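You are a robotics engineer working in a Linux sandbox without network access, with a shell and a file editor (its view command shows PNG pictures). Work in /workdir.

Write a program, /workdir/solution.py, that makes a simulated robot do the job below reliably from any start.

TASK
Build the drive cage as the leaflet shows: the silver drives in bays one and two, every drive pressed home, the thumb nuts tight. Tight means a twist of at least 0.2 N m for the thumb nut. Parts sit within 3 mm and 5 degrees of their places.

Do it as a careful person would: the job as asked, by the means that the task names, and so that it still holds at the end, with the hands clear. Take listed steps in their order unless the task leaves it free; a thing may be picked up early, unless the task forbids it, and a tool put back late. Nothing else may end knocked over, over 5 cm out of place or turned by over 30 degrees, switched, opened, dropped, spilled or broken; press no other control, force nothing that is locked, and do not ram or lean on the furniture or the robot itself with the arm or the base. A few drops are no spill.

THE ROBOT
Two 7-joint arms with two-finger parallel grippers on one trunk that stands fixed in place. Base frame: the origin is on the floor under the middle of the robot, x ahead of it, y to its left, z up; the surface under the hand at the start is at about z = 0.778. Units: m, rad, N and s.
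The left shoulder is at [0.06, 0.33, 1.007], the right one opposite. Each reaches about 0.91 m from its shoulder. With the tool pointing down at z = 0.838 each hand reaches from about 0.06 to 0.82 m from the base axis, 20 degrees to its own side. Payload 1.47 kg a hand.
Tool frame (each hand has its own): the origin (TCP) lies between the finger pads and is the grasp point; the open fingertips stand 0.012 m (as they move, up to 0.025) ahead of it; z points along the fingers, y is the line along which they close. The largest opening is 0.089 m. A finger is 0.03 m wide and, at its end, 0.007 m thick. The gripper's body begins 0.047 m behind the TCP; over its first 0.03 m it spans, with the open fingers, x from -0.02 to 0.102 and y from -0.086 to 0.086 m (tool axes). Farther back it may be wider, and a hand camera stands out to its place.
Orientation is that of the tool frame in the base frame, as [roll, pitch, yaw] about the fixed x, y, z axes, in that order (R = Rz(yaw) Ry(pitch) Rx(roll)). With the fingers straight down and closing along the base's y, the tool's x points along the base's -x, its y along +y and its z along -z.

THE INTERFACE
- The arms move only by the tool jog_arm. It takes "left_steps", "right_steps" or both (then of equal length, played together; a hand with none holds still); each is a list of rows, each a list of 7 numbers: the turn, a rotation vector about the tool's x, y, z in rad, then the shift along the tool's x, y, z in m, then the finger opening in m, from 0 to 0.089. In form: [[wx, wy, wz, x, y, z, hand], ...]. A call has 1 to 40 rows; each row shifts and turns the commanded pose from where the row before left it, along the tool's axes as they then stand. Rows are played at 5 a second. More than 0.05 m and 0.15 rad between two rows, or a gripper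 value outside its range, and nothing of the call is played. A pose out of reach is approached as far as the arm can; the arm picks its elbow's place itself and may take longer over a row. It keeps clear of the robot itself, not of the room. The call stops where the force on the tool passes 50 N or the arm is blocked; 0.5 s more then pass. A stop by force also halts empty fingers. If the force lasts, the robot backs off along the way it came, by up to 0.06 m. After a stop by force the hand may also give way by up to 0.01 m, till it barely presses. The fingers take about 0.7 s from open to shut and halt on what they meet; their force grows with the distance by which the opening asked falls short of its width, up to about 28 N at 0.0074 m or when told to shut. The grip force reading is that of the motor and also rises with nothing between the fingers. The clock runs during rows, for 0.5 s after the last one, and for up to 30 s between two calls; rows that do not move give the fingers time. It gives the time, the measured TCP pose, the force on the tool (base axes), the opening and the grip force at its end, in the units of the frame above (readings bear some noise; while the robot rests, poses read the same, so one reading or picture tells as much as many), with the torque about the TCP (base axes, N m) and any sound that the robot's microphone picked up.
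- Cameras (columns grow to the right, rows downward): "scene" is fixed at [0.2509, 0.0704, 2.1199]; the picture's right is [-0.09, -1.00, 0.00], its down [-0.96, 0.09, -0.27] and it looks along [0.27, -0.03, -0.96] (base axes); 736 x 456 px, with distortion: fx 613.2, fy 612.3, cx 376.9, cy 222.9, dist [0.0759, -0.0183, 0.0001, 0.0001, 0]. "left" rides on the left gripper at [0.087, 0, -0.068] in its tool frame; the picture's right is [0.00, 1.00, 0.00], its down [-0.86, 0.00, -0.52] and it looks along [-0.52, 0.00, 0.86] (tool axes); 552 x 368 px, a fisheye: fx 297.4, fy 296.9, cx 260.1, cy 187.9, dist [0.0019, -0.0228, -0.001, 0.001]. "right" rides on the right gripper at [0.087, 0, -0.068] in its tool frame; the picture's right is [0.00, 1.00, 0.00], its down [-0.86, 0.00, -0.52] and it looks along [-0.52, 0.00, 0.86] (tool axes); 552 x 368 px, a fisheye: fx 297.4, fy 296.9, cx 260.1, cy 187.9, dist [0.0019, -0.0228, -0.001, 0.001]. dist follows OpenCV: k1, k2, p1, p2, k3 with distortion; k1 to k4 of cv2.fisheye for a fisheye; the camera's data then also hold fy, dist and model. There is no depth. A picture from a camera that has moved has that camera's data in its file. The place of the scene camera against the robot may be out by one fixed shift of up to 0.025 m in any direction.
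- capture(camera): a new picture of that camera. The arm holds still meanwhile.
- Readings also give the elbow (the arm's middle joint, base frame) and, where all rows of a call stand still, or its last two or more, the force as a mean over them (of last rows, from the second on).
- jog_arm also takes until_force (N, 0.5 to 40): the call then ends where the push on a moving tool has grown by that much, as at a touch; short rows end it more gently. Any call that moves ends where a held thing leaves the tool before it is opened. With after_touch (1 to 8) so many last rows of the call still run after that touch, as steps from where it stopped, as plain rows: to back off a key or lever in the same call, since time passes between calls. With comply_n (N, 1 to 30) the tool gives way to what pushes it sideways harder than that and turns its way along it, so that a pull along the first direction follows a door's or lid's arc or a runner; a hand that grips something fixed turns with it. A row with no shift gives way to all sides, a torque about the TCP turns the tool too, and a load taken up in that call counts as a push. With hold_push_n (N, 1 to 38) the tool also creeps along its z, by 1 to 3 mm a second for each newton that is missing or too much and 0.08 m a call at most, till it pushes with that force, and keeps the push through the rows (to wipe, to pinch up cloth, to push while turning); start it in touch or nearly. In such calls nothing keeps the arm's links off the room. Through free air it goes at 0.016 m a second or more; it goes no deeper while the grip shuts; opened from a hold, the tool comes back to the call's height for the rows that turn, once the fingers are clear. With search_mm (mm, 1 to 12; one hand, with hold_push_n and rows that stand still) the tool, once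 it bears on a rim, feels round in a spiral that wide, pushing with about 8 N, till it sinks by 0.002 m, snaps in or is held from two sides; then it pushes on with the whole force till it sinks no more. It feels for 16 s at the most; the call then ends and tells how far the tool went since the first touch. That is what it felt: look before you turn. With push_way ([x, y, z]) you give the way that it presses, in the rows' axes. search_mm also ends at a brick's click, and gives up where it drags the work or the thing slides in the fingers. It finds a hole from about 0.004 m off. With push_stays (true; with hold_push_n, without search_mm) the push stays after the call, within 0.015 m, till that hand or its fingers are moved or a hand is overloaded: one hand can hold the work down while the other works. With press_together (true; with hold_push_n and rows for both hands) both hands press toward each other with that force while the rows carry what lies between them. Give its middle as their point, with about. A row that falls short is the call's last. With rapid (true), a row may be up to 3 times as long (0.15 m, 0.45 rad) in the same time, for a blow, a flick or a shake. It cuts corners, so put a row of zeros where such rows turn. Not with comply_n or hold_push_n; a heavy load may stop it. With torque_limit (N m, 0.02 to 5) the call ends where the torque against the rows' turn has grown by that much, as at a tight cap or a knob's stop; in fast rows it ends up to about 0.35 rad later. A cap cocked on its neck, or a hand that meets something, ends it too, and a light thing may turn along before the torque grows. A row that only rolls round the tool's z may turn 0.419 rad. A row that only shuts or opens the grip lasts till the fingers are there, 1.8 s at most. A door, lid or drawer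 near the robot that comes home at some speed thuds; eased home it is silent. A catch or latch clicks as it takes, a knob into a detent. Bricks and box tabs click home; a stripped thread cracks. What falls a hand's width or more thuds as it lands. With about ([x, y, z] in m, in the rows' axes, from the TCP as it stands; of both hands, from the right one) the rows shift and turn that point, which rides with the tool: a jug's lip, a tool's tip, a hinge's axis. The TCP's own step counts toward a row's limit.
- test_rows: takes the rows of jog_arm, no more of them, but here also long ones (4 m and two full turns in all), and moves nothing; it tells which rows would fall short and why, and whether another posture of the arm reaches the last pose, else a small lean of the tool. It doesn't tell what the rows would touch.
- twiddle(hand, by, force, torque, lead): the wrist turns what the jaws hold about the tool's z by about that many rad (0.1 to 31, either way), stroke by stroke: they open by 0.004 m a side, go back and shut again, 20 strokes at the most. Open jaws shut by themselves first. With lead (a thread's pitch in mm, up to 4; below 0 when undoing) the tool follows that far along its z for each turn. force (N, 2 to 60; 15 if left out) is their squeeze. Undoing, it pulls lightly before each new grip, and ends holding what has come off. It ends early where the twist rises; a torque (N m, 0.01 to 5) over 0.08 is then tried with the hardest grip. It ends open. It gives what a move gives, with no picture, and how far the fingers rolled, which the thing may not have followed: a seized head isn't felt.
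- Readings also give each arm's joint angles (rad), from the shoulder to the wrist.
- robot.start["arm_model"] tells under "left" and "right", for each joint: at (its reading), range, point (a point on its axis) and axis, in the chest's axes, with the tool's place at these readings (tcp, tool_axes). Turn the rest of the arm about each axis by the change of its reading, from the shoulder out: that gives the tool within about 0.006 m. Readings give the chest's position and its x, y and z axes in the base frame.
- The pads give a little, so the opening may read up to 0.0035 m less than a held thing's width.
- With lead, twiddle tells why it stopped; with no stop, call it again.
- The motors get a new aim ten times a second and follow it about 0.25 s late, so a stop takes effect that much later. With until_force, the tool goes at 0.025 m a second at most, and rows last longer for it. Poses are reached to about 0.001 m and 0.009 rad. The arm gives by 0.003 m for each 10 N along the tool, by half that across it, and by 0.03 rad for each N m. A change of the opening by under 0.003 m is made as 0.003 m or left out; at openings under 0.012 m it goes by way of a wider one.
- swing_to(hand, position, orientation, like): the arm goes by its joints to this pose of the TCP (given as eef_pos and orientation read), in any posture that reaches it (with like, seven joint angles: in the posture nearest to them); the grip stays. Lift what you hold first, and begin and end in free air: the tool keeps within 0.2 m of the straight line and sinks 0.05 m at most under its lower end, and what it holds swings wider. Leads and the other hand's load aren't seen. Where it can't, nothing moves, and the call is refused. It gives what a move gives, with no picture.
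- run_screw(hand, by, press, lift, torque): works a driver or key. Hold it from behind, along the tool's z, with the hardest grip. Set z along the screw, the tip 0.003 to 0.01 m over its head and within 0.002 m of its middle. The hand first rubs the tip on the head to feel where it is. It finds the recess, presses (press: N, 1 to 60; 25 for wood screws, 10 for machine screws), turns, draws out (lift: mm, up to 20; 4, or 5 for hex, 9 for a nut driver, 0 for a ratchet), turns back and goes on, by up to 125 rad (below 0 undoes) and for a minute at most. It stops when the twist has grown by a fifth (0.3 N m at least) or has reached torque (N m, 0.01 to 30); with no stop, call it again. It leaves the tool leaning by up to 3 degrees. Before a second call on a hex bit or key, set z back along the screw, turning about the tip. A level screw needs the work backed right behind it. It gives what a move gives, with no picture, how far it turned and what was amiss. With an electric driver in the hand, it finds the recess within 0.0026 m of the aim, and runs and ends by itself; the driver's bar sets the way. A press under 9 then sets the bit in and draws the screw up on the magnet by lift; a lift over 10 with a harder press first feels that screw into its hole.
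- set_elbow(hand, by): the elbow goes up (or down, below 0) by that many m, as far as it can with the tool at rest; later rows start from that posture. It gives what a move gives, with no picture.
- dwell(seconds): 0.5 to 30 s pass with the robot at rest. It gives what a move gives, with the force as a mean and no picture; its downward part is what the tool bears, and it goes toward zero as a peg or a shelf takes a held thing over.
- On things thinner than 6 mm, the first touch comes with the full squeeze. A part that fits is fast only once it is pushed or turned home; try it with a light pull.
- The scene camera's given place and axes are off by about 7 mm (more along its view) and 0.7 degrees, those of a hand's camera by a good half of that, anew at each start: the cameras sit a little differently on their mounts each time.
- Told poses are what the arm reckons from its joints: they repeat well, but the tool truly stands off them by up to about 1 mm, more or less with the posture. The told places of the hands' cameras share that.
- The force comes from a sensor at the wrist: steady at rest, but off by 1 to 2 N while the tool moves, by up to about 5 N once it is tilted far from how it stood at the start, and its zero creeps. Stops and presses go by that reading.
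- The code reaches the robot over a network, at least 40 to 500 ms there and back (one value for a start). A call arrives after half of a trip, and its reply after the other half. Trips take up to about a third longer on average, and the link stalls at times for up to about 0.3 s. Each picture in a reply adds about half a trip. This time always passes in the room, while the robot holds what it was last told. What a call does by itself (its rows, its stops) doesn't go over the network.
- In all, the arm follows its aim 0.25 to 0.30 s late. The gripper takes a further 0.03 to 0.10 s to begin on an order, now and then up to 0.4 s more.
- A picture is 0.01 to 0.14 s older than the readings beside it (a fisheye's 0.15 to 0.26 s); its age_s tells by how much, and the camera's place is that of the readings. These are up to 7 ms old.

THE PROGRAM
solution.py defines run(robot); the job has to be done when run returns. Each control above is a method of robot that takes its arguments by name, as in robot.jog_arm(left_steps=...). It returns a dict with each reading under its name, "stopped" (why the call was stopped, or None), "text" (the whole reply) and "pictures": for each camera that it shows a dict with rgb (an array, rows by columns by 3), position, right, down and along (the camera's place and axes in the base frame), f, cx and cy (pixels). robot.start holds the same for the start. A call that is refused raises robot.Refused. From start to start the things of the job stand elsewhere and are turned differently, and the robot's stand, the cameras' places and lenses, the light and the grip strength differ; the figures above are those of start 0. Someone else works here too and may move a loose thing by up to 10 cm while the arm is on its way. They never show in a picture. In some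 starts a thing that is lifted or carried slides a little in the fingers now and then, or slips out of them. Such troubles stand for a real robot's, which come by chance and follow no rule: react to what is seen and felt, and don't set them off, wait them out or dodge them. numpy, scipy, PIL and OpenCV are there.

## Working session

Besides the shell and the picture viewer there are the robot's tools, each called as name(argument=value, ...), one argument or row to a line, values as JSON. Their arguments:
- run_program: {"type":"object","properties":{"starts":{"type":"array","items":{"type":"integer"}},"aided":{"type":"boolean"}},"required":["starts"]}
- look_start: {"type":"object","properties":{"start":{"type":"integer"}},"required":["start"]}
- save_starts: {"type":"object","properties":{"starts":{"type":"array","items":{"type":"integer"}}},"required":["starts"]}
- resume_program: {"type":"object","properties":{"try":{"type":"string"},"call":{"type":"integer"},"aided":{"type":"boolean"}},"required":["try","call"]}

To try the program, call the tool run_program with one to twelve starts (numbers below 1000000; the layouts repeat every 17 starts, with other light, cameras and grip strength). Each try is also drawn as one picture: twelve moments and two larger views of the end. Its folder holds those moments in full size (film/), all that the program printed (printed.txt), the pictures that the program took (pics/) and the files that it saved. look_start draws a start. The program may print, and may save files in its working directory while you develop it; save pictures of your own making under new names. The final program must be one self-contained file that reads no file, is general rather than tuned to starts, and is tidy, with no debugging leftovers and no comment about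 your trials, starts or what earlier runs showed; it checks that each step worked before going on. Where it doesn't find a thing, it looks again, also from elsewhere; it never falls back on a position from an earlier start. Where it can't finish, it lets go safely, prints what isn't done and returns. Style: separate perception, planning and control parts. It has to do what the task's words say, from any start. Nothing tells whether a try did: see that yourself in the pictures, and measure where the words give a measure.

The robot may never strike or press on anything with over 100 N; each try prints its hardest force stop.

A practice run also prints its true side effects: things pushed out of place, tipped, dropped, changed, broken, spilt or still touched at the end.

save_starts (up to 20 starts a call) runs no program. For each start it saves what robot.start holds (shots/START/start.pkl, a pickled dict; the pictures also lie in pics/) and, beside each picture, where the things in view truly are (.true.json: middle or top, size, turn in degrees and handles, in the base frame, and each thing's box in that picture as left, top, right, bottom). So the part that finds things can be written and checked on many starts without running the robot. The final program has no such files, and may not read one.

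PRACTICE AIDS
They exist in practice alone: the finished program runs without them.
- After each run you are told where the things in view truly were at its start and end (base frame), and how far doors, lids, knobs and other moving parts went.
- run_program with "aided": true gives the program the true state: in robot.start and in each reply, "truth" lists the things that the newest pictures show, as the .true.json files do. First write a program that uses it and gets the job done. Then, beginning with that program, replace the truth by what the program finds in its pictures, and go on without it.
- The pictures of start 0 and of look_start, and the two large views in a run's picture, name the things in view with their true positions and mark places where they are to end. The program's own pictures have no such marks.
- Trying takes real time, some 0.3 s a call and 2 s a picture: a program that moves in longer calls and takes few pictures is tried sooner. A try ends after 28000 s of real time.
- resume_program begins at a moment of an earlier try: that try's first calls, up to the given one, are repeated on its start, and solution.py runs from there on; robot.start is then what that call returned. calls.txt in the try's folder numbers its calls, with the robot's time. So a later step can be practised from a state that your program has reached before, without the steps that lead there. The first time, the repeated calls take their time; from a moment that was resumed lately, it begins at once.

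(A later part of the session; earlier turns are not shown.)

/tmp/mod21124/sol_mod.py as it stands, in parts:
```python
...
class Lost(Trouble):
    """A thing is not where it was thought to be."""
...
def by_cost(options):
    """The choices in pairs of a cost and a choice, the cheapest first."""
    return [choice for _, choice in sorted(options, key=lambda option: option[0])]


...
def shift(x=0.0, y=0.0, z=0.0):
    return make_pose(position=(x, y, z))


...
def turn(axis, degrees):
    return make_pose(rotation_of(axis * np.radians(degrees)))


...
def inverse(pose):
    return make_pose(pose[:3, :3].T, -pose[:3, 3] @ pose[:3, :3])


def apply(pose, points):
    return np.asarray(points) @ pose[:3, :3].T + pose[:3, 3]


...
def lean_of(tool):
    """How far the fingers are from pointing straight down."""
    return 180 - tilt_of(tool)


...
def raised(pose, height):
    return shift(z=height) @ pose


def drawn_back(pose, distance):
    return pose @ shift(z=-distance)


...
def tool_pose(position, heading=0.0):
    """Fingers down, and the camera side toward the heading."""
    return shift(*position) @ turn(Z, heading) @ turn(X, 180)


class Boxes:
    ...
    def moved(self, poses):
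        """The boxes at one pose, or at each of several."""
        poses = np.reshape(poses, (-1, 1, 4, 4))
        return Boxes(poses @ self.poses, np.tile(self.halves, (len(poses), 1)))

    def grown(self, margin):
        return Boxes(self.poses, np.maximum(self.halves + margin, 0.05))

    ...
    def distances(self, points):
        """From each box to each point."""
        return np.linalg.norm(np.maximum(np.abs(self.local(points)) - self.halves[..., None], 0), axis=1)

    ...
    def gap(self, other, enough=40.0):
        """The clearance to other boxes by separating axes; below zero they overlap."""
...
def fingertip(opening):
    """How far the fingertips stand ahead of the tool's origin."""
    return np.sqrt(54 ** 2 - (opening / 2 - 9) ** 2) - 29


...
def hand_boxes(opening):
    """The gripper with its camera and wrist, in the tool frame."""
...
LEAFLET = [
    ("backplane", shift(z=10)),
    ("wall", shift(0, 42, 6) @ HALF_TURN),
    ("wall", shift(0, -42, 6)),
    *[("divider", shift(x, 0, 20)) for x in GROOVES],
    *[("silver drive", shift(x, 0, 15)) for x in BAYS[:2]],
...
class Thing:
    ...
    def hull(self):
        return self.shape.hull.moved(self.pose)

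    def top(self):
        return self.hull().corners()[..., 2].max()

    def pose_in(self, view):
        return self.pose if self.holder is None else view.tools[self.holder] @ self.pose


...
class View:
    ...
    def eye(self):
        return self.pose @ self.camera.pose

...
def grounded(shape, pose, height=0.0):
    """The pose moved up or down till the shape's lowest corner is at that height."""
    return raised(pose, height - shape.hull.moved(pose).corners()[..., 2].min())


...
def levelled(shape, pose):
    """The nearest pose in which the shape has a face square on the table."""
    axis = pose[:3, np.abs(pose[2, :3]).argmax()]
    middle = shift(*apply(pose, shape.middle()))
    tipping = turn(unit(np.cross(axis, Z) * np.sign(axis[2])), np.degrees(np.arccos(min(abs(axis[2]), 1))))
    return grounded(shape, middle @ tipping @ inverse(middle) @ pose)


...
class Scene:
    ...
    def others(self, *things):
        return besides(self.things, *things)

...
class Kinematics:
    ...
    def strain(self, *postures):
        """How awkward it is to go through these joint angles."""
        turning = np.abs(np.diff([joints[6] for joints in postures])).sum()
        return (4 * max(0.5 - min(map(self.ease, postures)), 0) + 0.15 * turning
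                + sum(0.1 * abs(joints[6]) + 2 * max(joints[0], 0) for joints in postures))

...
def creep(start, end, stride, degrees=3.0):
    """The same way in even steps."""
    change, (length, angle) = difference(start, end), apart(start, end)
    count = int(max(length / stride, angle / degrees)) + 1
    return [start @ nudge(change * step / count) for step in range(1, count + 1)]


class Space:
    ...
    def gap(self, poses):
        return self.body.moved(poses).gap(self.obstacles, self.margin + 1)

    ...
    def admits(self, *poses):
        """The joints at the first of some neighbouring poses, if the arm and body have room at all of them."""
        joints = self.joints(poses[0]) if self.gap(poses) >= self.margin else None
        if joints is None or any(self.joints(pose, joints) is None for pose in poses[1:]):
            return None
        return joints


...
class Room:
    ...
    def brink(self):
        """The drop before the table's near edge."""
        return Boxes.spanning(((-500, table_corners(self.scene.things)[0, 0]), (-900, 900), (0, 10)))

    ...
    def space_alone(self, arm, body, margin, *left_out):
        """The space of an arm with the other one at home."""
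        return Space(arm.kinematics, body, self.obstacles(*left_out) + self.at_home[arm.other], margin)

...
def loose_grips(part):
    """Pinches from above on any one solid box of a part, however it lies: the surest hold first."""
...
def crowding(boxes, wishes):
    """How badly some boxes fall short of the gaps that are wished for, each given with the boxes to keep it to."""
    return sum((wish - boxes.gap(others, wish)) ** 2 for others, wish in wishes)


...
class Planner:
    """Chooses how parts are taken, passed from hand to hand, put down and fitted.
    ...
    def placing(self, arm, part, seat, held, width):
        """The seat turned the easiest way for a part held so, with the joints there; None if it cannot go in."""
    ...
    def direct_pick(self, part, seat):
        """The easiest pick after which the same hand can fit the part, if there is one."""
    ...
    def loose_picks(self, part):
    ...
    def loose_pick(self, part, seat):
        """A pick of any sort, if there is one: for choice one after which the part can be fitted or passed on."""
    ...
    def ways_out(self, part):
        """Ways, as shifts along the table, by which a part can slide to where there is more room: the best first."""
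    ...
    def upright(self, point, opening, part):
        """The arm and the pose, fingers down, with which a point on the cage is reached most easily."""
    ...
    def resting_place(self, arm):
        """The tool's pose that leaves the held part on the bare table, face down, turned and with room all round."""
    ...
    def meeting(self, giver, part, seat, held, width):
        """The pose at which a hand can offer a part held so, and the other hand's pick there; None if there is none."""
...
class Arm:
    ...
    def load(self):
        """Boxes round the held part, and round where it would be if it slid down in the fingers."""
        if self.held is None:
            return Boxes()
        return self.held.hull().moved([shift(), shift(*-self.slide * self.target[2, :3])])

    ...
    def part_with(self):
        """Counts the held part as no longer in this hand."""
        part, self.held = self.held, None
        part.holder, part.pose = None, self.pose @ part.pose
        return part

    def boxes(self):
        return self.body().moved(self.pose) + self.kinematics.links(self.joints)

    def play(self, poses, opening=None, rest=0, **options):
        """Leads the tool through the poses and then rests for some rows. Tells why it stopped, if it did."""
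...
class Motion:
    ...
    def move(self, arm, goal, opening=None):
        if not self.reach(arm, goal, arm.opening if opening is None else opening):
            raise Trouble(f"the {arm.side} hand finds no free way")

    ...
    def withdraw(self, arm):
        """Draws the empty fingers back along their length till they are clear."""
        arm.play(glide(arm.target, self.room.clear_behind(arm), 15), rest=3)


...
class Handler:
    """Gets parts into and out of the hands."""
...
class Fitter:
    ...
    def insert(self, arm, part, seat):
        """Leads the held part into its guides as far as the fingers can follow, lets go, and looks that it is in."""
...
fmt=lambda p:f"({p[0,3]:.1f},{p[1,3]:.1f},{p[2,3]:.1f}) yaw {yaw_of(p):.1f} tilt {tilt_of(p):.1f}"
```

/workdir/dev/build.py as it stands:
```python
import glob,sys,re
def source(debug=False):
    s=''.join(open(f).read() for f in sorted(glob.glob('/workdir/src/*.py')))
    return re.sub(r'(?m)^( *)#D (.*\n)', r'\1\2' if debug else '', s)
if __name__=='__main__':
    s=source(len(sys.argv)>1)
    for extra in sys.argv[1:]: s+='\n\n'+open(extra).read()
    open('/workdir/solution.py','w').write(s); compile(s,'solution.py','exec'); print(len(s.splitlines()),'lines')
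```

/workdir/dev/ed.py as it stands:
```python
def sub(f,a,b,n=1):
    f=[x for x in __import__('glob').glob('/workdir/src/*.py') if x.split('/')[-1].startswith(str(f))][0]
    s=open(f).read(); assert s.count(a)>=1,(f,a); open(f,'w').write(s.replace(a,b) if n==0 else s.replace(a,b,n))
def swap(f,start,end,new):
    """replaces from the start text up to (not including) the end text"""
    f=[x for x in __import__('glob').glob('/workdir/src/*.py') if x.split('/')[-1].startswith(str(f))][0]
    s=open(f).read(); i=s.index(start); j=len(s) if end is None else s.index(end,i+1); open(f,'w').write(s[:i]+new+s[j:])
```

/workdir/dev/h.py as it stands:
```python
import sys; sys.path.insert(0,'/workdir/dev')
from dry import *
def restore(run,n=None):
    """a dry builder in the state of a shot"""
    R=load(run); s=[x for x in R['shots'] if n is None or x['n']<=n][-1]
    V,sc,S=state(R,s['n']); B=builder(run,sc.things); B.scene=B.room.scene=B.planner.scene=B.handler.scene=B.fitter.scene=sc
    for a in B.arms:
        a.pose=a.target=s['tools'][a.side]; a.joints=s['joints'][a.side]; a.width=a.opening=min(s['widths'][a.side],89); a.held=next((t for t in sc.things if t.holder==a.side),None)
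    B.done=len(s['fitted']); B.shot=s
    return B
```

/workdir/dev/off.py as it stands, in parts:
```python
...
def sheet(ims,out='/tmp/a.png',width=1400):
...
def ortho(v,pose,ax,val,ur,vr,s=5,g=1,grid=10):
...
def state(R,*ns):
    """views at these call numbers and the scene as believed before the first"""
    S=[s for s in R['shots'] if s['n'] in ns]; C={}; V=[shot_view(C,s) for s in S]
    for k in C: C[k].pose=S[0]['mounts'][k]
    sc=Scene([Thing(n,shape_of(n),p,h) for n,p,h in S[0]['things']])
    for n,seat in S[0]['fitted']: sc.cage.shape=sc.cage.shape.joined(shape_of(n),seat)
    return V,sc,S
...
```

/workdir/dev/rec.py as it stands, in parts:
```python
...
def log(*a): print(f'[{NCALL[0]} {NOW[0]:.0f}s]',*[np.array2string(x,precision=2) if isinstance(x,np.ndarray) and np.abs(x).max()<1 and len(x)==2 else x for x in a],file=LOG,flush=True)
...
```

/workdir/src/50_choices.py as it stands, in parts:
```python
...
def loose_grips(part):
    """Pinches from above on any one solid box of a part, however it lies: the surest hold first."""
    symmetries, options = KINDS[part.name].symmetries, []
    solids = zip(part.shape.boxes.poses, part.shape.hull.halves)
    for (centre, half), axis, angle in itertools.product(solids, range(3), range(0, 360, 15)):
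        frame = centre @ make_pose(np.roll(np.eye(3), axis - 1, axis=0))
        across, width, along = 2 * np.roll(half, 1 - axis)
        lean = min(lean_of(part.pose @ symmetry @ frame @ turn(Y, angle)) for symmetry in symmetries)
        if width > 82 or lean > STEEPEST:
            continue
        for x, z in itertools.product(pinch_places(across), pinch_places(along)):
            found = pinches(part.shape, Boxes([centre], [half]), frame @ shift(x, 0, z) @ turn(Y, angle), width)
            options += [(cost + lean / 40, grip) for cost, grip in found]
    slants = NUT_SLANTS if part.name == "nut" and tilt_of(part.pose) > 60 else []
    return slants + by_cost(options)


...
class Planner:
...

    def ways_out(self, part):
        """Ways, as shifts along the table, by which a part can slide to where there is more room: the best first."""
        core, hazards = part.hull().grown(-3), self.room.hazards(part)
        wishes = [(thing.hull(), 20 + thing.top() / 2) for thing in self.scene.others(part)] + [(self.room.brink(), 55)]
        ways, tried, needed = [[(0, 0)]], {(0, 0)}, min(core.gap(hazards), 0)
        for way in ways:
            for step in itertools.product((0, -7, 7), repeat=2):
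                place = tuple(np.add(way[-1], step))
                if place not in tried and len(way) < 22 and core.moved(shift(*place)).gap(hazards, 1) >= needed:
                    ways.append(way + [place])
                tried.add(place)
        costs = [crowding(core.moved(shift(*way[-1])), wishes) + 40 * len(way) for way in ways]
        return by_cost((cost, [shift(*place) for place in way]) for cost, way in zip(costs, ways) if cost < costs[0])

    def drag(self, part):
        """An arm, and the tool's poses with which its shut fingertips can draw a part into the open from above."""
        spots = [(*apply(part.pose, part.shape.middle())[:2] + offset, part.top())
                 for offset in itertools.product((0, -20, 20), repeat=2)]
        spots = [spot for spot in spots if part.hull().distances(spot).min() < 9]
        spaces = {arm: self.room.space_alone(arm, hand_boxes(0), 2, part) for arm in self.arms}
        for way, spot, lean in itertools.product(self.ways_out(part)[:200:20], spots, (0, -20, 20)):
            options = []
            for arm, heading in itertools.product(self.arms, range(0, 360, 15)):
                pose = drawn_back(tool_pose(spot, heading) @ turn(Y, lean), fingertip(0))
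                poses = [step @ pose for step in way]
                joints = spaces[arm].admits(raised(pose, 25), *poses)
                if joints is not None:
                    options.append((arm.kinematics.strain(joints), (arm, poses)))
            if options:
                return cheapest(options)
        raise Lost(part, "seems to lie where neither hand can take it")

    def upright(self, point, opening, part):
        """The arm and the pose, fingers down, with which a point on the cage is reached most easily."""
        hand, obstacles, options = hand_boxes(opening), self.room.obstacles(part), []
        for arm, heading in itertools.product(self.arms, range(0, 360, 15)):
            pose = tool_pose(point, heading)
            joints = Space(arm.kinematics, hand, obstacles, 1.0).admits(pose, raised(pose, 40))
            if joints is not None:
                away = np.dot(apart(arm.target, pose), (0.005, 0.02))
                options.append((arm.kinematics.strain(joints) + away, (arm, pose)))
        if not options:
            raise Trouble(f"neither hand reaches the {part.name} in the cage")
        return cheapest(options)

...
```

```bash
cd /workdir; python3 - <<'E'
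import sys; sys.path.insert(0,'/workdir/dev')
from ed import *
swap('50','    def ways_out(self','    def upright(self','''    def ways_out(self, part):
        """Straight ways, as shifts along the table, by which a part can slide to more room: the best first.

        Its rim may brush past other things.
        """
        core, hazards = part.hull().grown(-8), self.room.hazards(part)
        wishes = [(thing.hull(), 30 + thing.top() / 2) for thing in self.scene.others(part)] + [(self.room.brink(), 60)]
        ways = [[shift(*spin[:3, 0] * step) for step in range(0, length + 1, 5)]
                for spin in spins(15) for length in range(25, 151, 25)]
        needed, limit = min(core.gap(hazards), 0), crowding(core, wishes)
        options = [(crowding(core.moved(way[-1]), wishes) + 20 * len(way), way)
                   for way in ways if core.moved(way).gap(hazards, 1) >= needed]
        return by_cost(option for option in options if option[0] < limit)

    def drag(self, part):
        """An arm, and the tool's poses with which its shut fingertips can draw a part out by its top."""
        middle = np.r_[apply(part.pose, part.shape.middle())[:2], part.top()]
        spots = [middle + (x, y, 0) for x, y in itertools.product((0, -20, 20), repeat=2)]
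        touches = [drawn_back(tool_pose(spot, heading) @ turn(Y, lean), fingertip(0))
                   for spot in spots if part.hull().distances(spot).min() < 9
                   for lean in (0, -20, 20) for heading in range(0, 360, 15)]
        spaces = {arm: self.room.space_alone(arm, hand_boxes(0), 2, part) for arm in self.arms}
        starts = [(arm.kinematics.strain(joints) + lean_of(pose) / 20, (arm, pose))
                  for arm, pose in itertools.product(self.arms, touches)
                  if (joints := spaces[arm].admits(pose, raised(pose, 25))) is not None]
        for way, (arm, pose) in itertools.product(self.ways_out(part), by_cost(starts)):
            poses = [step @ pose for step in way]
            if spaces[arm].admits(*poses) is not None:
                return arm, poses
        raise Lost(part, "seems to lie where neither hand can take it")

''')
E
cat > /tmp/v.py <<'E'
import sys; sys.path.insert(0,'/workdir/dev')
from h import *
B=restore('runs/045_start400',354)
part=B.scene.things[1]; t=time.time()
W=B.planner.ways_out(part); print(len(W),time.time()-t)
print([tuple(w[-1][:2,3].astype(int).tolist()) for w in W])
arm,poses=B.planner.drag(part); print(arm.side,fmt(poses[0]),fmt(poses[-1]),time.time()-t)
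part.pose=levelled(part.shape,poses[-1]@inverse(poses[0])@part.pose)
p=B.planner.loose_pick(part,LEAFLET[3][1]); print(p and (p.arm.side,fmt(p.pose),p.grip.width),time.time()-t)
E
python3 /tmp/v.py
```

```text
2 0.054033756256103516
[(-21, 12), (-25, 0)]
left (486.9,160.0,33.8) yaw 0.0 tilt 180.0 (465.2,172.5,33.8) yaw 0.0 tilt 180.0 0.8047897815704346
None 3.601750135421753
```

```bash
cd /workdir; cat > dev/mc.py <<'E'
"""random flat lies of a part near the cage and racks: how many can be pinched, at once or after drags"""
import sys; sys.path.insert(0,'/workdir/dev')
from h import *
rng=np.random.default_rng(int(sys.argv[1])); tally=Counter(); T=time.time()
runs=sorted(glob.glob('runs/044_start*'))
while time.time()-T<float(sys.argv[2]):
    run=runs[rng.integers(len(runs))]; R=load(run)
    name=['backplane','wall','divider','divider','divider','black drive','silver drive','cover','nut'][rng.integers(9)]
    shots=[s for s in R['shots'] if s['things'] and any(t[0]==name and t[2] for t in s['things'])]
    B=restore(run,shots[rng.integers(len(shots))]['n']); part=next(t for t in B.scene.things if t.holder); part.holder=None
    for a in B.arms: a.held=None
    origin=[t for t in R['shots'] if t['things']][0]['things']; origin=min((t[1] for t in origin if t[0]==name),key=lambda p:rng.random())
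    H=B.room.hazards(part); seat=LEAFLET[B.done][1]
    for _ in range(6):
        for _ in range(300):
            u=rng.random(); c=(origin[:2,3]*u+B.scene.cage.pose[:2,3]*(1-u))+rng.normal(0,45,2)
            lie={'backplane':turn(X,180*rng.integers(2)),'cover':np.eye(4),'nut':turn(X,180*rng.integers(2)),'wall':turn(X,90+180*rng.integers(2))}.get(name,turn(Y,90+180*rng.integers(2)))
            p=grounded(part.shape,turn(Z,rng.uniform(0,360))@lie); p=shift(*c-apply(p,part.shape.middle())[:2])@p
            if part.shape.hull.moved(p).gap(H)>0: break
        else: continue
        part.pose=p; k=0; res='ok'
        while next(B.planner.loose_picks(part),None) is None:
            k+=1
            try: arm,poses=B.planner.drag(part)
            except Lost: res='stuck'; break
            part.pose=poses[-1]@inverse(poses[0])@part.pose
            if k>4: res='endless'; break
        tally[name,res,k]+=1
        if k: print(run,name,fmt(p),res,k,flush=True)
for k in sorted(tally): print(k,tally[k])
E
(python3 dev/mc.py 1 240 > /tmp/mc1.txt 2>&1 &) ; python3 dev/mc.py 2 240 > /tmp/mc2.txt 2>&1; sleep 20; cat /tmp/mc1.txt /tmp/mc2.txt
```

```text
runs/044_start321 wall (527.4,-72.8,6.4) yaw 167.6 tilt 90.0 stuck 2
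runs/044_start321 wall (526.6,-81.4,6.4) yaw -170.2 tilt 90.0 stuck 3
runs/044_start321 wall (570.4,-93.0,6.4) yaw -173.9 tilt 90.0 stuck 2
runs/044_start316 silver drive (461.2,99.6,7.4) yaw -77.0 tilt 90.0 ok 1
runs/044_start315 wall (768.1,-105.8,6.4) yaw -177.0 tilt 90.0 ok 1
runs/044_start315 wall (750.7,-248.7,6.4) yaw -178.8 tilt 90.0 stuck 3
runs/044_start313 wall (468.7,-140.8,6.4) yaw 93.1 tilt 90.0 stuck 2
runs/044_start313 wall (431.1,-28.7,6.4) yaw 153.4 tilt 90.0 stuck 2
runs/044_start319 silver drive (605.4,86.1,7.4) yaw 170.9 tilt 90.0 ok 1
runs/044_start319 silver drive (539.0,94.3,7.4) yaw -7.0 tilt 90.0 ok 1
('backplane', 'ok', 0) 36
('black drive', 'ok', 0) 18
('cover', 'ok', 0) 12
('divider', 'ok', 0) 48
('nut', 'ok', 0) 30
('silver drive', 'ok', 0) 9
('silver drive', 'ok', 1) 3
('wall', 'ok', 0) 7
('wall', 'ok', 1) 1
('wall', 'stuck', 2) 4
('wall', 'stuck', 3) 2
runs/044_start311 wall (569.5,71.8,6.4) yaw -30.3 tilt 90.0 stuck 2
runs/044_start311 wall (441.9,107.4,6.4) yaw 80.0 tilt 90.0 stuck 3
runs/044_start311 wall (427.2,110.3,6.4) yaw 76.3 tilt 90.0 stuck 2
runs/044_start311 wall (530.0,60.2,6.4) yaw -111.4 tilt 90.0 stuck 3
runs/044_start319 wall (478.2,-65.6,6.4) yaw 80.3 tilt 90.0 stuck 2
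runs/044_start319 wall (591.9,-77.6,6.4) yaw -103.0 tilt 90.0 stuck 2
runs/044_start319 wall (485.6,-59.0,6.4) yaw 66.5 tilt 90.0 stuck 2
runs/044_start319 wall (474.2,-67.2,6.4) yaw 71.4 tilt 90.0 stuck 1
runs/044_start319 wall (586.7,-79.2,6.4) yaw -93.9 tilt 90.0 stuck 1
runs/044_start315 black drive (507.6,149.3,7.4) yaw -177.3 tilt 90.0 stuck 2
runs/044_start315 black drive (525.5,146.4,7.4) yaw 176.4 tilt 90.0 ok 1
runs/044_start311 wall (440.3,78.0,6.4) yaw 79.1 tilt 90.0 stuck 2
runs/044_start311 wall (505.2,-9.6,6.4) yaw 157.8 tilt 90.0 stuck 2
runs/044_start311 wall (510.7,-31.5,6.4) yaw 140.6 tilt 90.0 stuck 3
runs/044_start311 wall (446.5,135.5,6.4) yaw 75.3 tilt 90.0 stuck 2
runs/044_start311 wall (536.9,97.5,6.4) yaw -20.7 tilt 90.0 stuck 2
runs/044_start311 wall (520.3,-14.2,6.4) yaw 161.1 tilt 90.0 stuck 2
('backplane', 'ok', 0) 36
('black drive', 'ok', 0) 27
('black drive', 'ok', 1) 1
('black drive', 'stuck', 2) 1
('cover', 'ok', 0) 12
('divider', 'ok', 0) 54
('nut', 'ok', 0) 24
('silver drive', 'ok', 0) 12
('wall', 'ok', 0) 2
('wall', 'stuck', 1) 2
('wall', 'stuck', 2) 10
('wall', 'stuck', 3) 3
```

```bash
cd /workdir; cat > /tmp/v.py <<'E'
import sys; sys.path.insert(0,'/workdir/dev')
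from h import *
R=load('runs/044_start311'); s=[s for s in R['shots'] if s['things'] and any(t[0]=='wall' and t[2] for t in s['things'])][0]
B=restore('runs/044_start311',s['n']); part=next(t for t in B.scene.things if t.holder); part.holder=None
for a in B.arms: a.held=None
print(fmt(B.scene.cage.pose))
for k in (90,270):
  for yaw in (0,45,90,135):
    p=grounded(part.shape,turn(Z,yaw)@turn(X,k)); part.pose=shift(*np.array((330,-250))-apply(p,part.shape.middle())[:2])@p
    t=time.time(); G=loose_grips(part); P=list(itertools.islice(B.planner.loose_picks(part),200))
    print('grooves','up' if part.pose[2,1]>0 else 'down',yaw,len(G),len(P),Counter((round(p.grip.width,1),round(p.grip.opening-p.grip.width)) for p in P),'%.1f'%part.hull().gap(B.room.hazards(part)),time.time()-t)
E
python3 /tmp/v.py; grep -h "FOUND wall" runs/0[34]*/log.txt | cut -c1-70
```

```text
(365.4,132.3,-0.3) yaw -86.3 tilt 0.1
grooves up 0 0 0 Counter() -2.8 1.7022340297698975
grooves up 45 0 0 Counter() -8.8 1.6962366104125977
grooves up 90 0 0 Counter() 14.5 1.6451468467712402
grooves up 135 0 0 Counter() -0.7 1.5699632167816162
grooves down 0 132 70 Counter({(np.float64(12.6), 12): 70}) -2.8 2.338585138320923
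grooves down 45 132 86 Counter({(np.float64(12.6), 12): 86}) -8.8 2.501420021057129
grooves down 90 132 130 Counter({(np.float64(12.6), 12): 130}) 14.5 2.867238998413086
grooves down 135 132 111 Counter({(np.float64(12.6), 12): 111}) -0.7 2.7693214416503906
[175 524s] FOUND wall (367.5,40.0,5.1) yaw 96.0 tilt 0.5 ('middle', ar
[191 452s] FOUND wall (457.5,44.7,10.9) yaw 97.2 tilt 0.9 ('middle', a
[125 368s] FOUND wall (580.8,-82.0,11.3) yaw -22.5 tilt 88.0 ('middle'
[294 856s] FOUND wall (385.7,-157.9,-0.0) yaw -121.3 tilt 0.0 ('middle
[137 383s] FOUND wall (537.2,-63.0,-0.0) yaw -71.1 tilt 0.0 ('middle',
[174 443s] FOUND wall (482.0,-195.1,8.3) yaw 91.9 tilt 7.0 ('middle', 
[232 658s] FOUND wall (570.7,-12.8,-0.0) yaw 79.7 tilt 0.0 ('middle', 
[231 665s] FOUND wall (577.1,-80.6,5.2) yaw -90.0 tilt 66.0 ('middle',
[329 977s] FOUND wall (387.0,-35.4,4.8) yaw -123.1 tilt 68.9 ('middle'
[518 1444s] FOUND wall (334.0,-78.9,6.4) yaw 90.3 tilt 90.0 ('middle',
[170 455s] FOUND wall (564.3,-195.5,-0.0) yaw 90.0 tilt 0.0 0.37 ('mid
[143 393s] FOUND wall (503.2,33.5,-0.0) yaw 90.8 tilt 0.0 0.44 ('middl
[281 775s] FOUND wall (454.8,154.9,15.0) yaw -4.4 tilt 12.6 0.42 ('mid
[163 451s] FOUND wall (571.0,-206.6,27.8) yaw 133.6 tilt 95.0 0.56 ('m
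[182 508s] FOUND wall (661.6,-124.8,-0.0) yaw 100.4 tilt 0.0 0.40 ('mi
[138 397s] FOUND wall (623.6,-149.0,-0.0) yaw -62.6 tilt 0.0 0.48 ('mi
[210 617s] FOUND wall (637.8,-236.7,17.7) yaw 128.3 tilt 89.8 0.60 ('m
```

```bash
cd /workdir; sed -n 70,140p dev/off.py | cut -c1-220; cat > /tmp/v.py <<'E'
import sys; sys.path.insert(0,'/workdir/dev')
from h import *
out=[]
for run in ('runs/044_start311','runs/044_start313','runs/044_start315','runs/044_start316','runs/044_start319'):
    R=load(run)
    for s in R['shots']:
        if not s['things']: continue
        for i,t in enumerate(s['things']):
            if t[0]=='wall' and t[2] and t[2]!=s['side']:
                pose=s['tools'][t[2]]@t[1]; eye=(s['tools'][s['side']]@s['mounts'][s['side']])[:3,3]
                e=apply(inverse(pose),eye)-(0,0,55); out.append((e[1]/np.linalg.norm(e),np.linalg.norm(e),run,s['n'],i))
out.sort(reverse=True)
for o in out[:10]: print(o)
E
python3 /tmp/v.py
```

```text
                p=s[:3].copy(); gi=gi.copy(); p[a]=0
                for k in (fold or ()):
                    if p[k]<0: p[k]*=-1; gi[k]*=-1
                if s[12]: G.setdefault(('post',abs(s[12])),[]).append((o,w,np.array([np.linalg.norm(gi)*-np.sign(s[12])*np.sign(gi@np.cross(s[:3]-apply(inverse(th.pose_in(v)),v.eye[:3,3]),s[3:6])*(1 if not fold else 0) o
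                G.setdefault(('xyz'[a],*np.round(p,1)),[]).append((o,w,gi))
    for k,L in sorted(G.items(),key=str):
        if len(L)<minn or k[0]=='post': continue
        o,w,g=(np.array(x) for x in zip(*L)); x=np.zeros(3)
        for sc in (2,1,0.7,0.7):
            ww=w/(1+((o-g@x)/sc)**2); H=g.T*ww@g+np.eye(3)*3; x=np.linalg.solve(H,g.T@(ww*o))
        print('  ',k[0],np.array(k[1:]),'n',len(L),'str %.2f in %.2f'%(w.mean(),(w*np.exp(-((o-g@x)/1.2)**2)).mean()),'shift',np.round(x,1)+0,'sd',np.round(np.sqrt(np.diag(np.linalg.inv(H)))*(np.array(list('xyz'))!=k[0])
def load2():
    D=pickle.load(open('/workdir/dev/fit2.pkl','rb')); C=cams(2); V={}
    for k in C: C[k].pose=D['C'][k]
    for k,(f,p) in D['V'].items(): V[k]=view(C,f,89); V[k].pose=p
    sh=dict(floor=floor_shape,bp=backplane_shape,w=wall_shape,cover=cover_shape,div=divider_shape,dr=drive_shape,rw=lambda:rack_shape(166,88,24),rdiv=lambda:rack_shape(212,94,24),rdr=lambda:rack_shape(226,92,29))
    return C,V,{n:Thing(n,sh[n.rstrip('0123456789')](),p) for n,p in D['T'].items()}
def survey_views(run,n,w=None):
    C=cams(n,run); fs=[f for f in sorted(glob.glob(run+'/pics/*_[lr]*.png')) if '/000_' not in f]
    return C,[view(C,f,w) for f in fs]
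def load(run):
    R=pickle.load(open(run+'/rec.pkl','rb')); fs=[f for f in sorted(glob.glob(run+'/pics/*_[lr]*.png'),key=lambda f:int(f.split('/')[-1].split('_')[0])) if '/000_' not in f]
    for s,f in zip(R['shots'],fs): s['file']=f
    return R
def shot_view(C,s):
    k=s['side']; p=pic(s['file'])
    if k not in C: C[k]=Camera(k,p,s['tools'][k]); C[k].told_mount=C[k].pose
    v=View(C[k],p,s['tools'],sum((hand_boxes(s['widths'][j]).moved(s['tools'][j]) for j in s['tools']),Boxes())); v.file=s['file']; v.n=s['n']; return v
def true_pose(t): return shift(t['centre'][0]*1e3,t['centre'][1]*1e3,(t['centre'][2]-t['size'][2]/2)*1e3-778)@turn(Z,t['yaw'])
def saved_things(run):
    P,T,C=pickle.load(open(run+'/fit.pkl','rb'))
    return [Thing(n,shape_of(n),p) for n,p in T]+[Thing('stand',stand_shape(),at_height(p,0)) for n,p in T if n=='backplane']
def shape_of(n): return stand_shape() if n=='stand' else empty_rack(n) if n in RACKS else leaflet_shape() if n=='leaflet' else KINDS[n].shape
def state(R,*ns):
    """views at these call numbers and the scene as believed before the first"""
    S=[s for s in R['shots'] if s['n'] in ns]; C={}; V=[shot_view(C,s) for s in S]
    for k in C: C[k].pose=S[0]['mounts'][k]
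    sc=Scene([Thing(n,shape_of(n),p,h) for n,p,h in S[0]['things']])
    for n,seat in S[0]['fitted']: sc.cage.shape=sc.cage.shape.joined(shape_of(n),seat)
    return V,sc,S
def held_of(sc): return next(t for t in sc.things if t.holder)
def truth_of(S,name): return [(np.array(t['centre'])*1e3-778*Z,t['yaw'],t['tilt']) for s in S[:1] for t in s['truth'] or [] if name in t['name']]
(np.float64(0.9610477204943023), np.float64(264.0807830495078), 'runs/044_start316', 107, 1)
(np.float64(0.95271268261115), np.float64(294.3664316835465), 'runs/044_start315', 98, 1)
(np.float64(0.9456003470024997), np.float64(265.5278999598262), 'runs/044_start316', 110, 1)
(np.float64(0.9360159257733632), np.float64(298.5835913011637), 'runs/044_start315', 101, 1)
(np.float64(0.9069097255295282), np.float64(257.7650215437962), 'runs/044_start311', 135, 0)
(np.float64(0.8933303835669638), np.float64(262.04301878708185), 'runs/044_start311', 138, 0)
(np.float64(0.8910826832675046), np.float64(259.8321326356372), 'runs/044_start316', 145, 0)
(np.float64(0.890636186583735), np.float64(259.1489273093197), 'runs/044_start319', 129, 0)
(np.float64(0.8881567451819284), np.float64(259.1205695465943), 'runs/044_start319', 99, 1)
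(np.float64(0.8821301583078869), np.float64(258.38881929643037), 'runs/044_start313', 149, 0)
```

```bash
cd /workdir; cat > /tmp/v.py <<'E'
import sys; sys.path.insert(0,'/workdir/dev')
from h import *
ims=[]
for run,n,i in (('runs/044_start316',110,1),('runs/044_start315',101,1),('runs/044_start311',138,0),('runs/044_start319',129,0)):
    R=load(run); V,sc,S=state(R,n); t=sc.things[i]
    ims.append(ortho(V[0],t.pose_in(V[0]),'y',6.4,(-78,78),(-5,115),s=4,g=0.6,grid=20))
sheet(ims)
E
python3 /tmp/v.py
```

```text
(no output)
```

View /tmp/a.png

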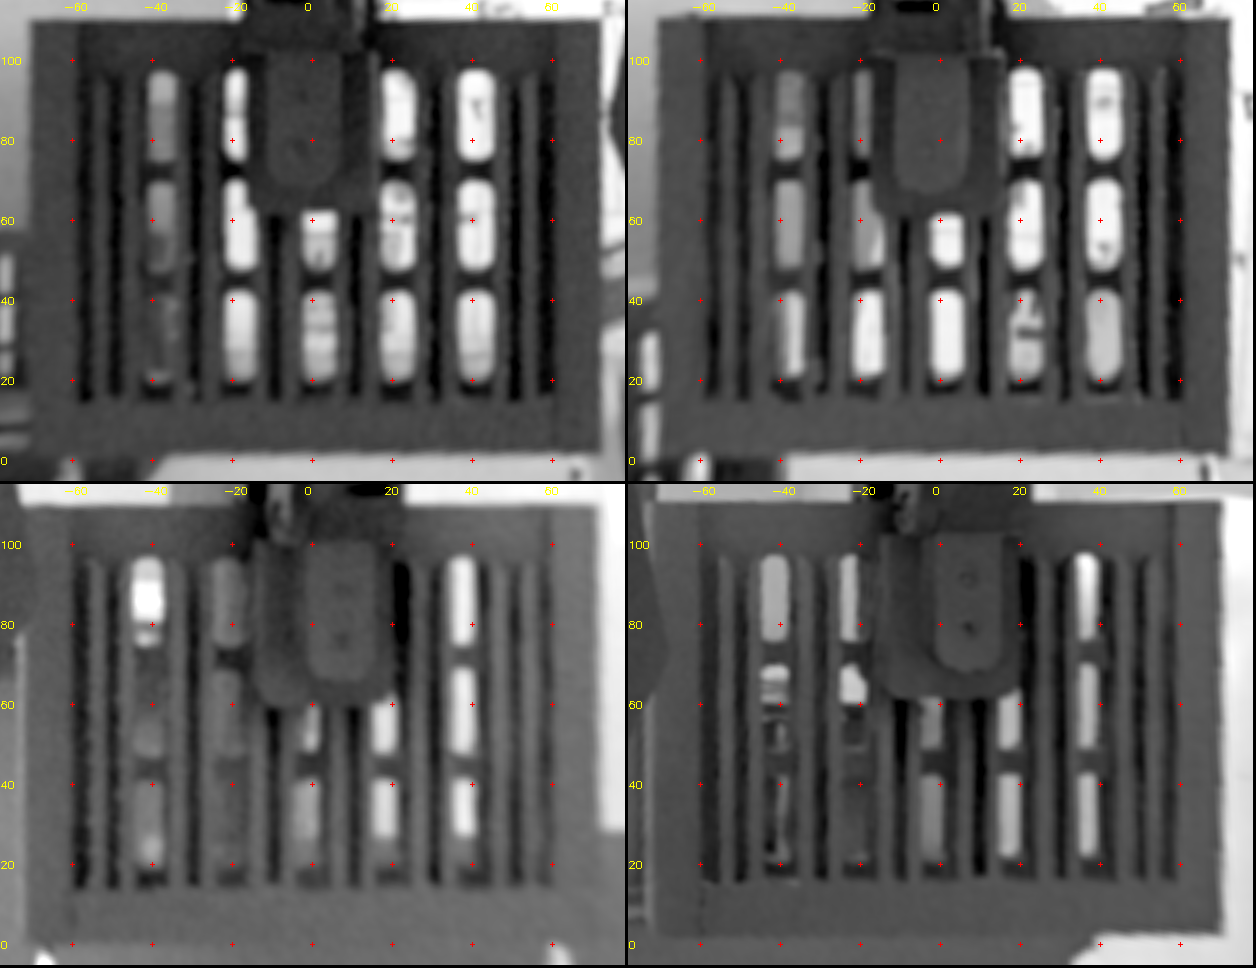

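```bash
cd /workdir; python3 - <<'E'
import sys; sys.path.insert(0,'/workdir/dev')
from ed import *
sub('50','''    solids = zip(part.shape.boxes.poses, part.shape.hull.halves)
''','''    solids = zip(part.shape.hull.poses, part.shape.hull.halves)
''')
E
cat > dev/stance.py <<'E'
"""every part in every stance in the open: is there a pick, and does it lead on"""
import sys; sys.path.insert(0,'/workdir/dev')
from h import *
R=load('runs/044_start311')
for name in sys.argv[1:]:
    name=name.replace('_',' ')
    s=[s for s in R['shots'] if s['things'] and any(t[0]==name and t[2] for t in s['things'])][0]
    B=restore('runs/044_start311',s['n']); part=next(t for t in B.scene.things if t.holder); part.holder=None; seat=LEAFLET[B.done][1]
    for a in B.arms: a.held=None
    B.scene.things[:]=[t for t in B.scene.things if t is part or t.name not in ('nut','cover')]
    lies={'up':np.eye(4),'down':turn(X,180),'y up':turn(X,90),'y down':turn(X,-90),'x up':turn(Y,-90),'x down':turn(Y,90)}
    if name=='cover': lies['on handle']=turn(X,180-27.6)
    for key,lie in lies.items():
        out=[]
        for yaw in (10,100,190,280):
            p=grounded(part.shape,turn(Z,yaw)@lie); part.pose=shift(*np.array((380,-130))-apply(p,part.shape.middle())[:2])@p
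            pick=B.planner.direct_pick(part,seat)
            if pick: out.append('direct'); continue
            pick=B.planner.loose_pick(part,seat)
            if pick is None: out.append('NONE'); continue
            hold=pick.arm,part,seat,inverse(pick.grip.pose),pick.grip.width
            out.append(('place' if B.planner.placing(*hold) else 'meet' if B.planner.meeting(*hold) else 'ASIDE')+' w%.0f+%.0f%s'%(pick.grip.width,pick.grip.opening-pick.grip.width,'s'*int(pick.grip.shallow)))
        print(name,key,out,flush=True)
E
(timeout 560 python3 dev/stance.py wall cover nut > /tmp/s1.txt 2>&1 &); timeout 560 python3 dev/stance.py backplane divider black_drive > /tmp/s2.txt 2>&1; sleep 5; cat /tmp/s1.txt /tmp/s2.txt
```

```text
wall up ['direct', 'direct', 'direct', 'direct']
wall down ['meet w13+12', 'meet w13+12', 'meet w13+12', 'meet w13+12']
wall y up ['meet w30+3s', 'meet w30+3s', 'meet w30+3s', 'meet w30+3s']
wall y down ['meet w13+12s', 'meet w13+12s', 'meet w13+12s', 'meet w13+12s']
wall x up ['direct', 'meet w13+12', 'meet w13+12', 'meet w13+12']
wall x down ['meet w13+12', 'meet w13+12', 'direct', 'meet w13+12']
cover up ['direct', 'direct', 'direct', 'direct']
cover down ['NONE', 'NONE', 'NONE', 'NONE']
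backplane up ['direct', 'direct', 'direct', 'direct']
backplane down ['meet w58+12s', 'meet w58+12s', 'meet w58+12s', 'meet w58+12s']
backplane y up ['direct', 'meet w1+12', 'meet w1+12', 'direct']
backplane y down ['meet w1+12', 'direct', 'direct', 'direct']
backplane x up ['meet w1+12', 'meet w1+12', 'meet w1+12', 'meet w1+12']
backplane x down ['meet w1+12', 'meet w1+12', 'meet w1+12', 'meet w1+12']
divider up ['direct', 'direct', 'direct', 'direct']
divider down ['meet w3+12', 'meet w3+12', 'meet w3+12', 'meet w3+12']
divider y up ['direct', 'direct', 'meet w3+12', 'direct']
divider y down ['meet w3+12', 'direct', 'direct', 'direct']
divider x up ['meet w76+12s', 'meet w76+12s', 'meet w76+12s', 'meet w76+12s']
divider x down ['meet w76+12s', 'meet w76+12s', 'meet w76+12s', 'meet w76+12s']
black drive up ['direct', 'direct', 'direct', 'direct']
black drive down ['meet w15+12', 'meet w15+12', 'meet w15+12', 'meet w15+12']
black drive y up ['direct', 'direct', 'meet w15+12', 'meet w15+12']
black drive y down ['meet w15+12', 'meet w15+12', 'direct', 'direct']
black drive x up ['meet w70+12', 'meet w70+12', 'meet w70+12', 'meet w70+12']
black drive x down ['meet w70+12', 'meet w70+12', 'meet w70+12', 'meet w70+12']
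```

```bash
sleep 150; cat /tmp/s1.txt | tail -n +7; pgrep -f stance.py
```

```text
cover up ['direct', 'direct', 'direct', 'direct']
cover down ['NONE', 'NONE', 'NONE', 'NONE']
cover y up ['meet w69+12', 'meet w69+12', 'meet w69+12', 'meet w69+12']
cover y down ['meet w69+12', 'meet w69+12', 'meet w69+12', 'meet w69+12']
cover x up ['direct', 'direct', 'direct', 'ASIDE w12+12']
cover x down ['direct', 'ASIDE w12+12', 'direct', 'direct']
cover on handle ['meet w3+12', 'meet w3+12', 'meet w3+12', 'meet w3+12']
nut up ['direct', 'direct', 'direct', 'direct']
nut down ['meet w25+12', 'meet w25+12', 'meet w25+12', 'meet w25+12']
nut y up ['place w25+12', 'place w25+12', 'ASIDE w25+12', 'place w25+12']
nut y down ['ASIDE w25+12', 'place w25+12', 'place w25+12', 'place w25+12']
21237
21240
```

```bash
cd /workdir; pkill -f stance.py; python3 - <<'E'
import sys; sys.path.insert(0,'/workdir/dev')
from ed import *
sub('50','''        needed, limit = min(core.gap(hazards), 0), crowding(core, wishes)
        options = [(crowding(core.moved(way[-1]), wishes) + 20 * len(way), way)
                   for way in ways if core.moved(way).gap(hazards, 1) >= needed]
        return by_cost(option for option in options if option[0] < limit)
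''','''        needed = min(core.gap(hazards), 0)
        return by_cost((crowding(core.moved(way[-1]), wishes) + 20 * len(way), way)
                       for way in ways if core.moved(way).gap(hazards, 1) >= needed)
''')
E
cat > dev/flat.py <<'E'
# test: lays parts flat on purpose (walls with the grooves up), and has the first of each sort slid
LEAFLET[:]=LEAFLET[:4]
LAID=set(); SLID=set(); _take=Handler.take; _loose=Planner.loose_pick
def take(self,part,pick):
    _take(self,part,pick); arm=pick.arm
    if part.name in ('wall','divider') and id(part) not in LAID:
        LAID.add(id(part)); rest=self.planner.resting_place(arm)@part.pose
        lean=turn(X,22) if part.name=='wall' else turn(Y,22)
        tool=grounded(part.shape,rest@lean,2)@inverse(part.pose)
        self.motion.move(arm,raised(tool,35)); arm.play(creep(arm.target,tool,4),until_force=5); log('LAY',part.name,fmt(arm.pose@part.pose))
        arm.part_with(); arm.play([],60,rest=2); self.motion.withdraw(arm); part.pose=grounded(part.shape,part.pose@lean@lean@lean@lean)
        raise Lost(part,'was laid flat as a test')
Handler.take=take
def loose(self,part,seat):
    if part.name not in SLID and id(part) in LAID: SLID.add(part.name); return None
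    return _loose(self,part,seat)
Planner.loose_pick=loose
E
python3 dev/build.py dev/rec.py dev/flat.py
```

```text
2630 lines
```

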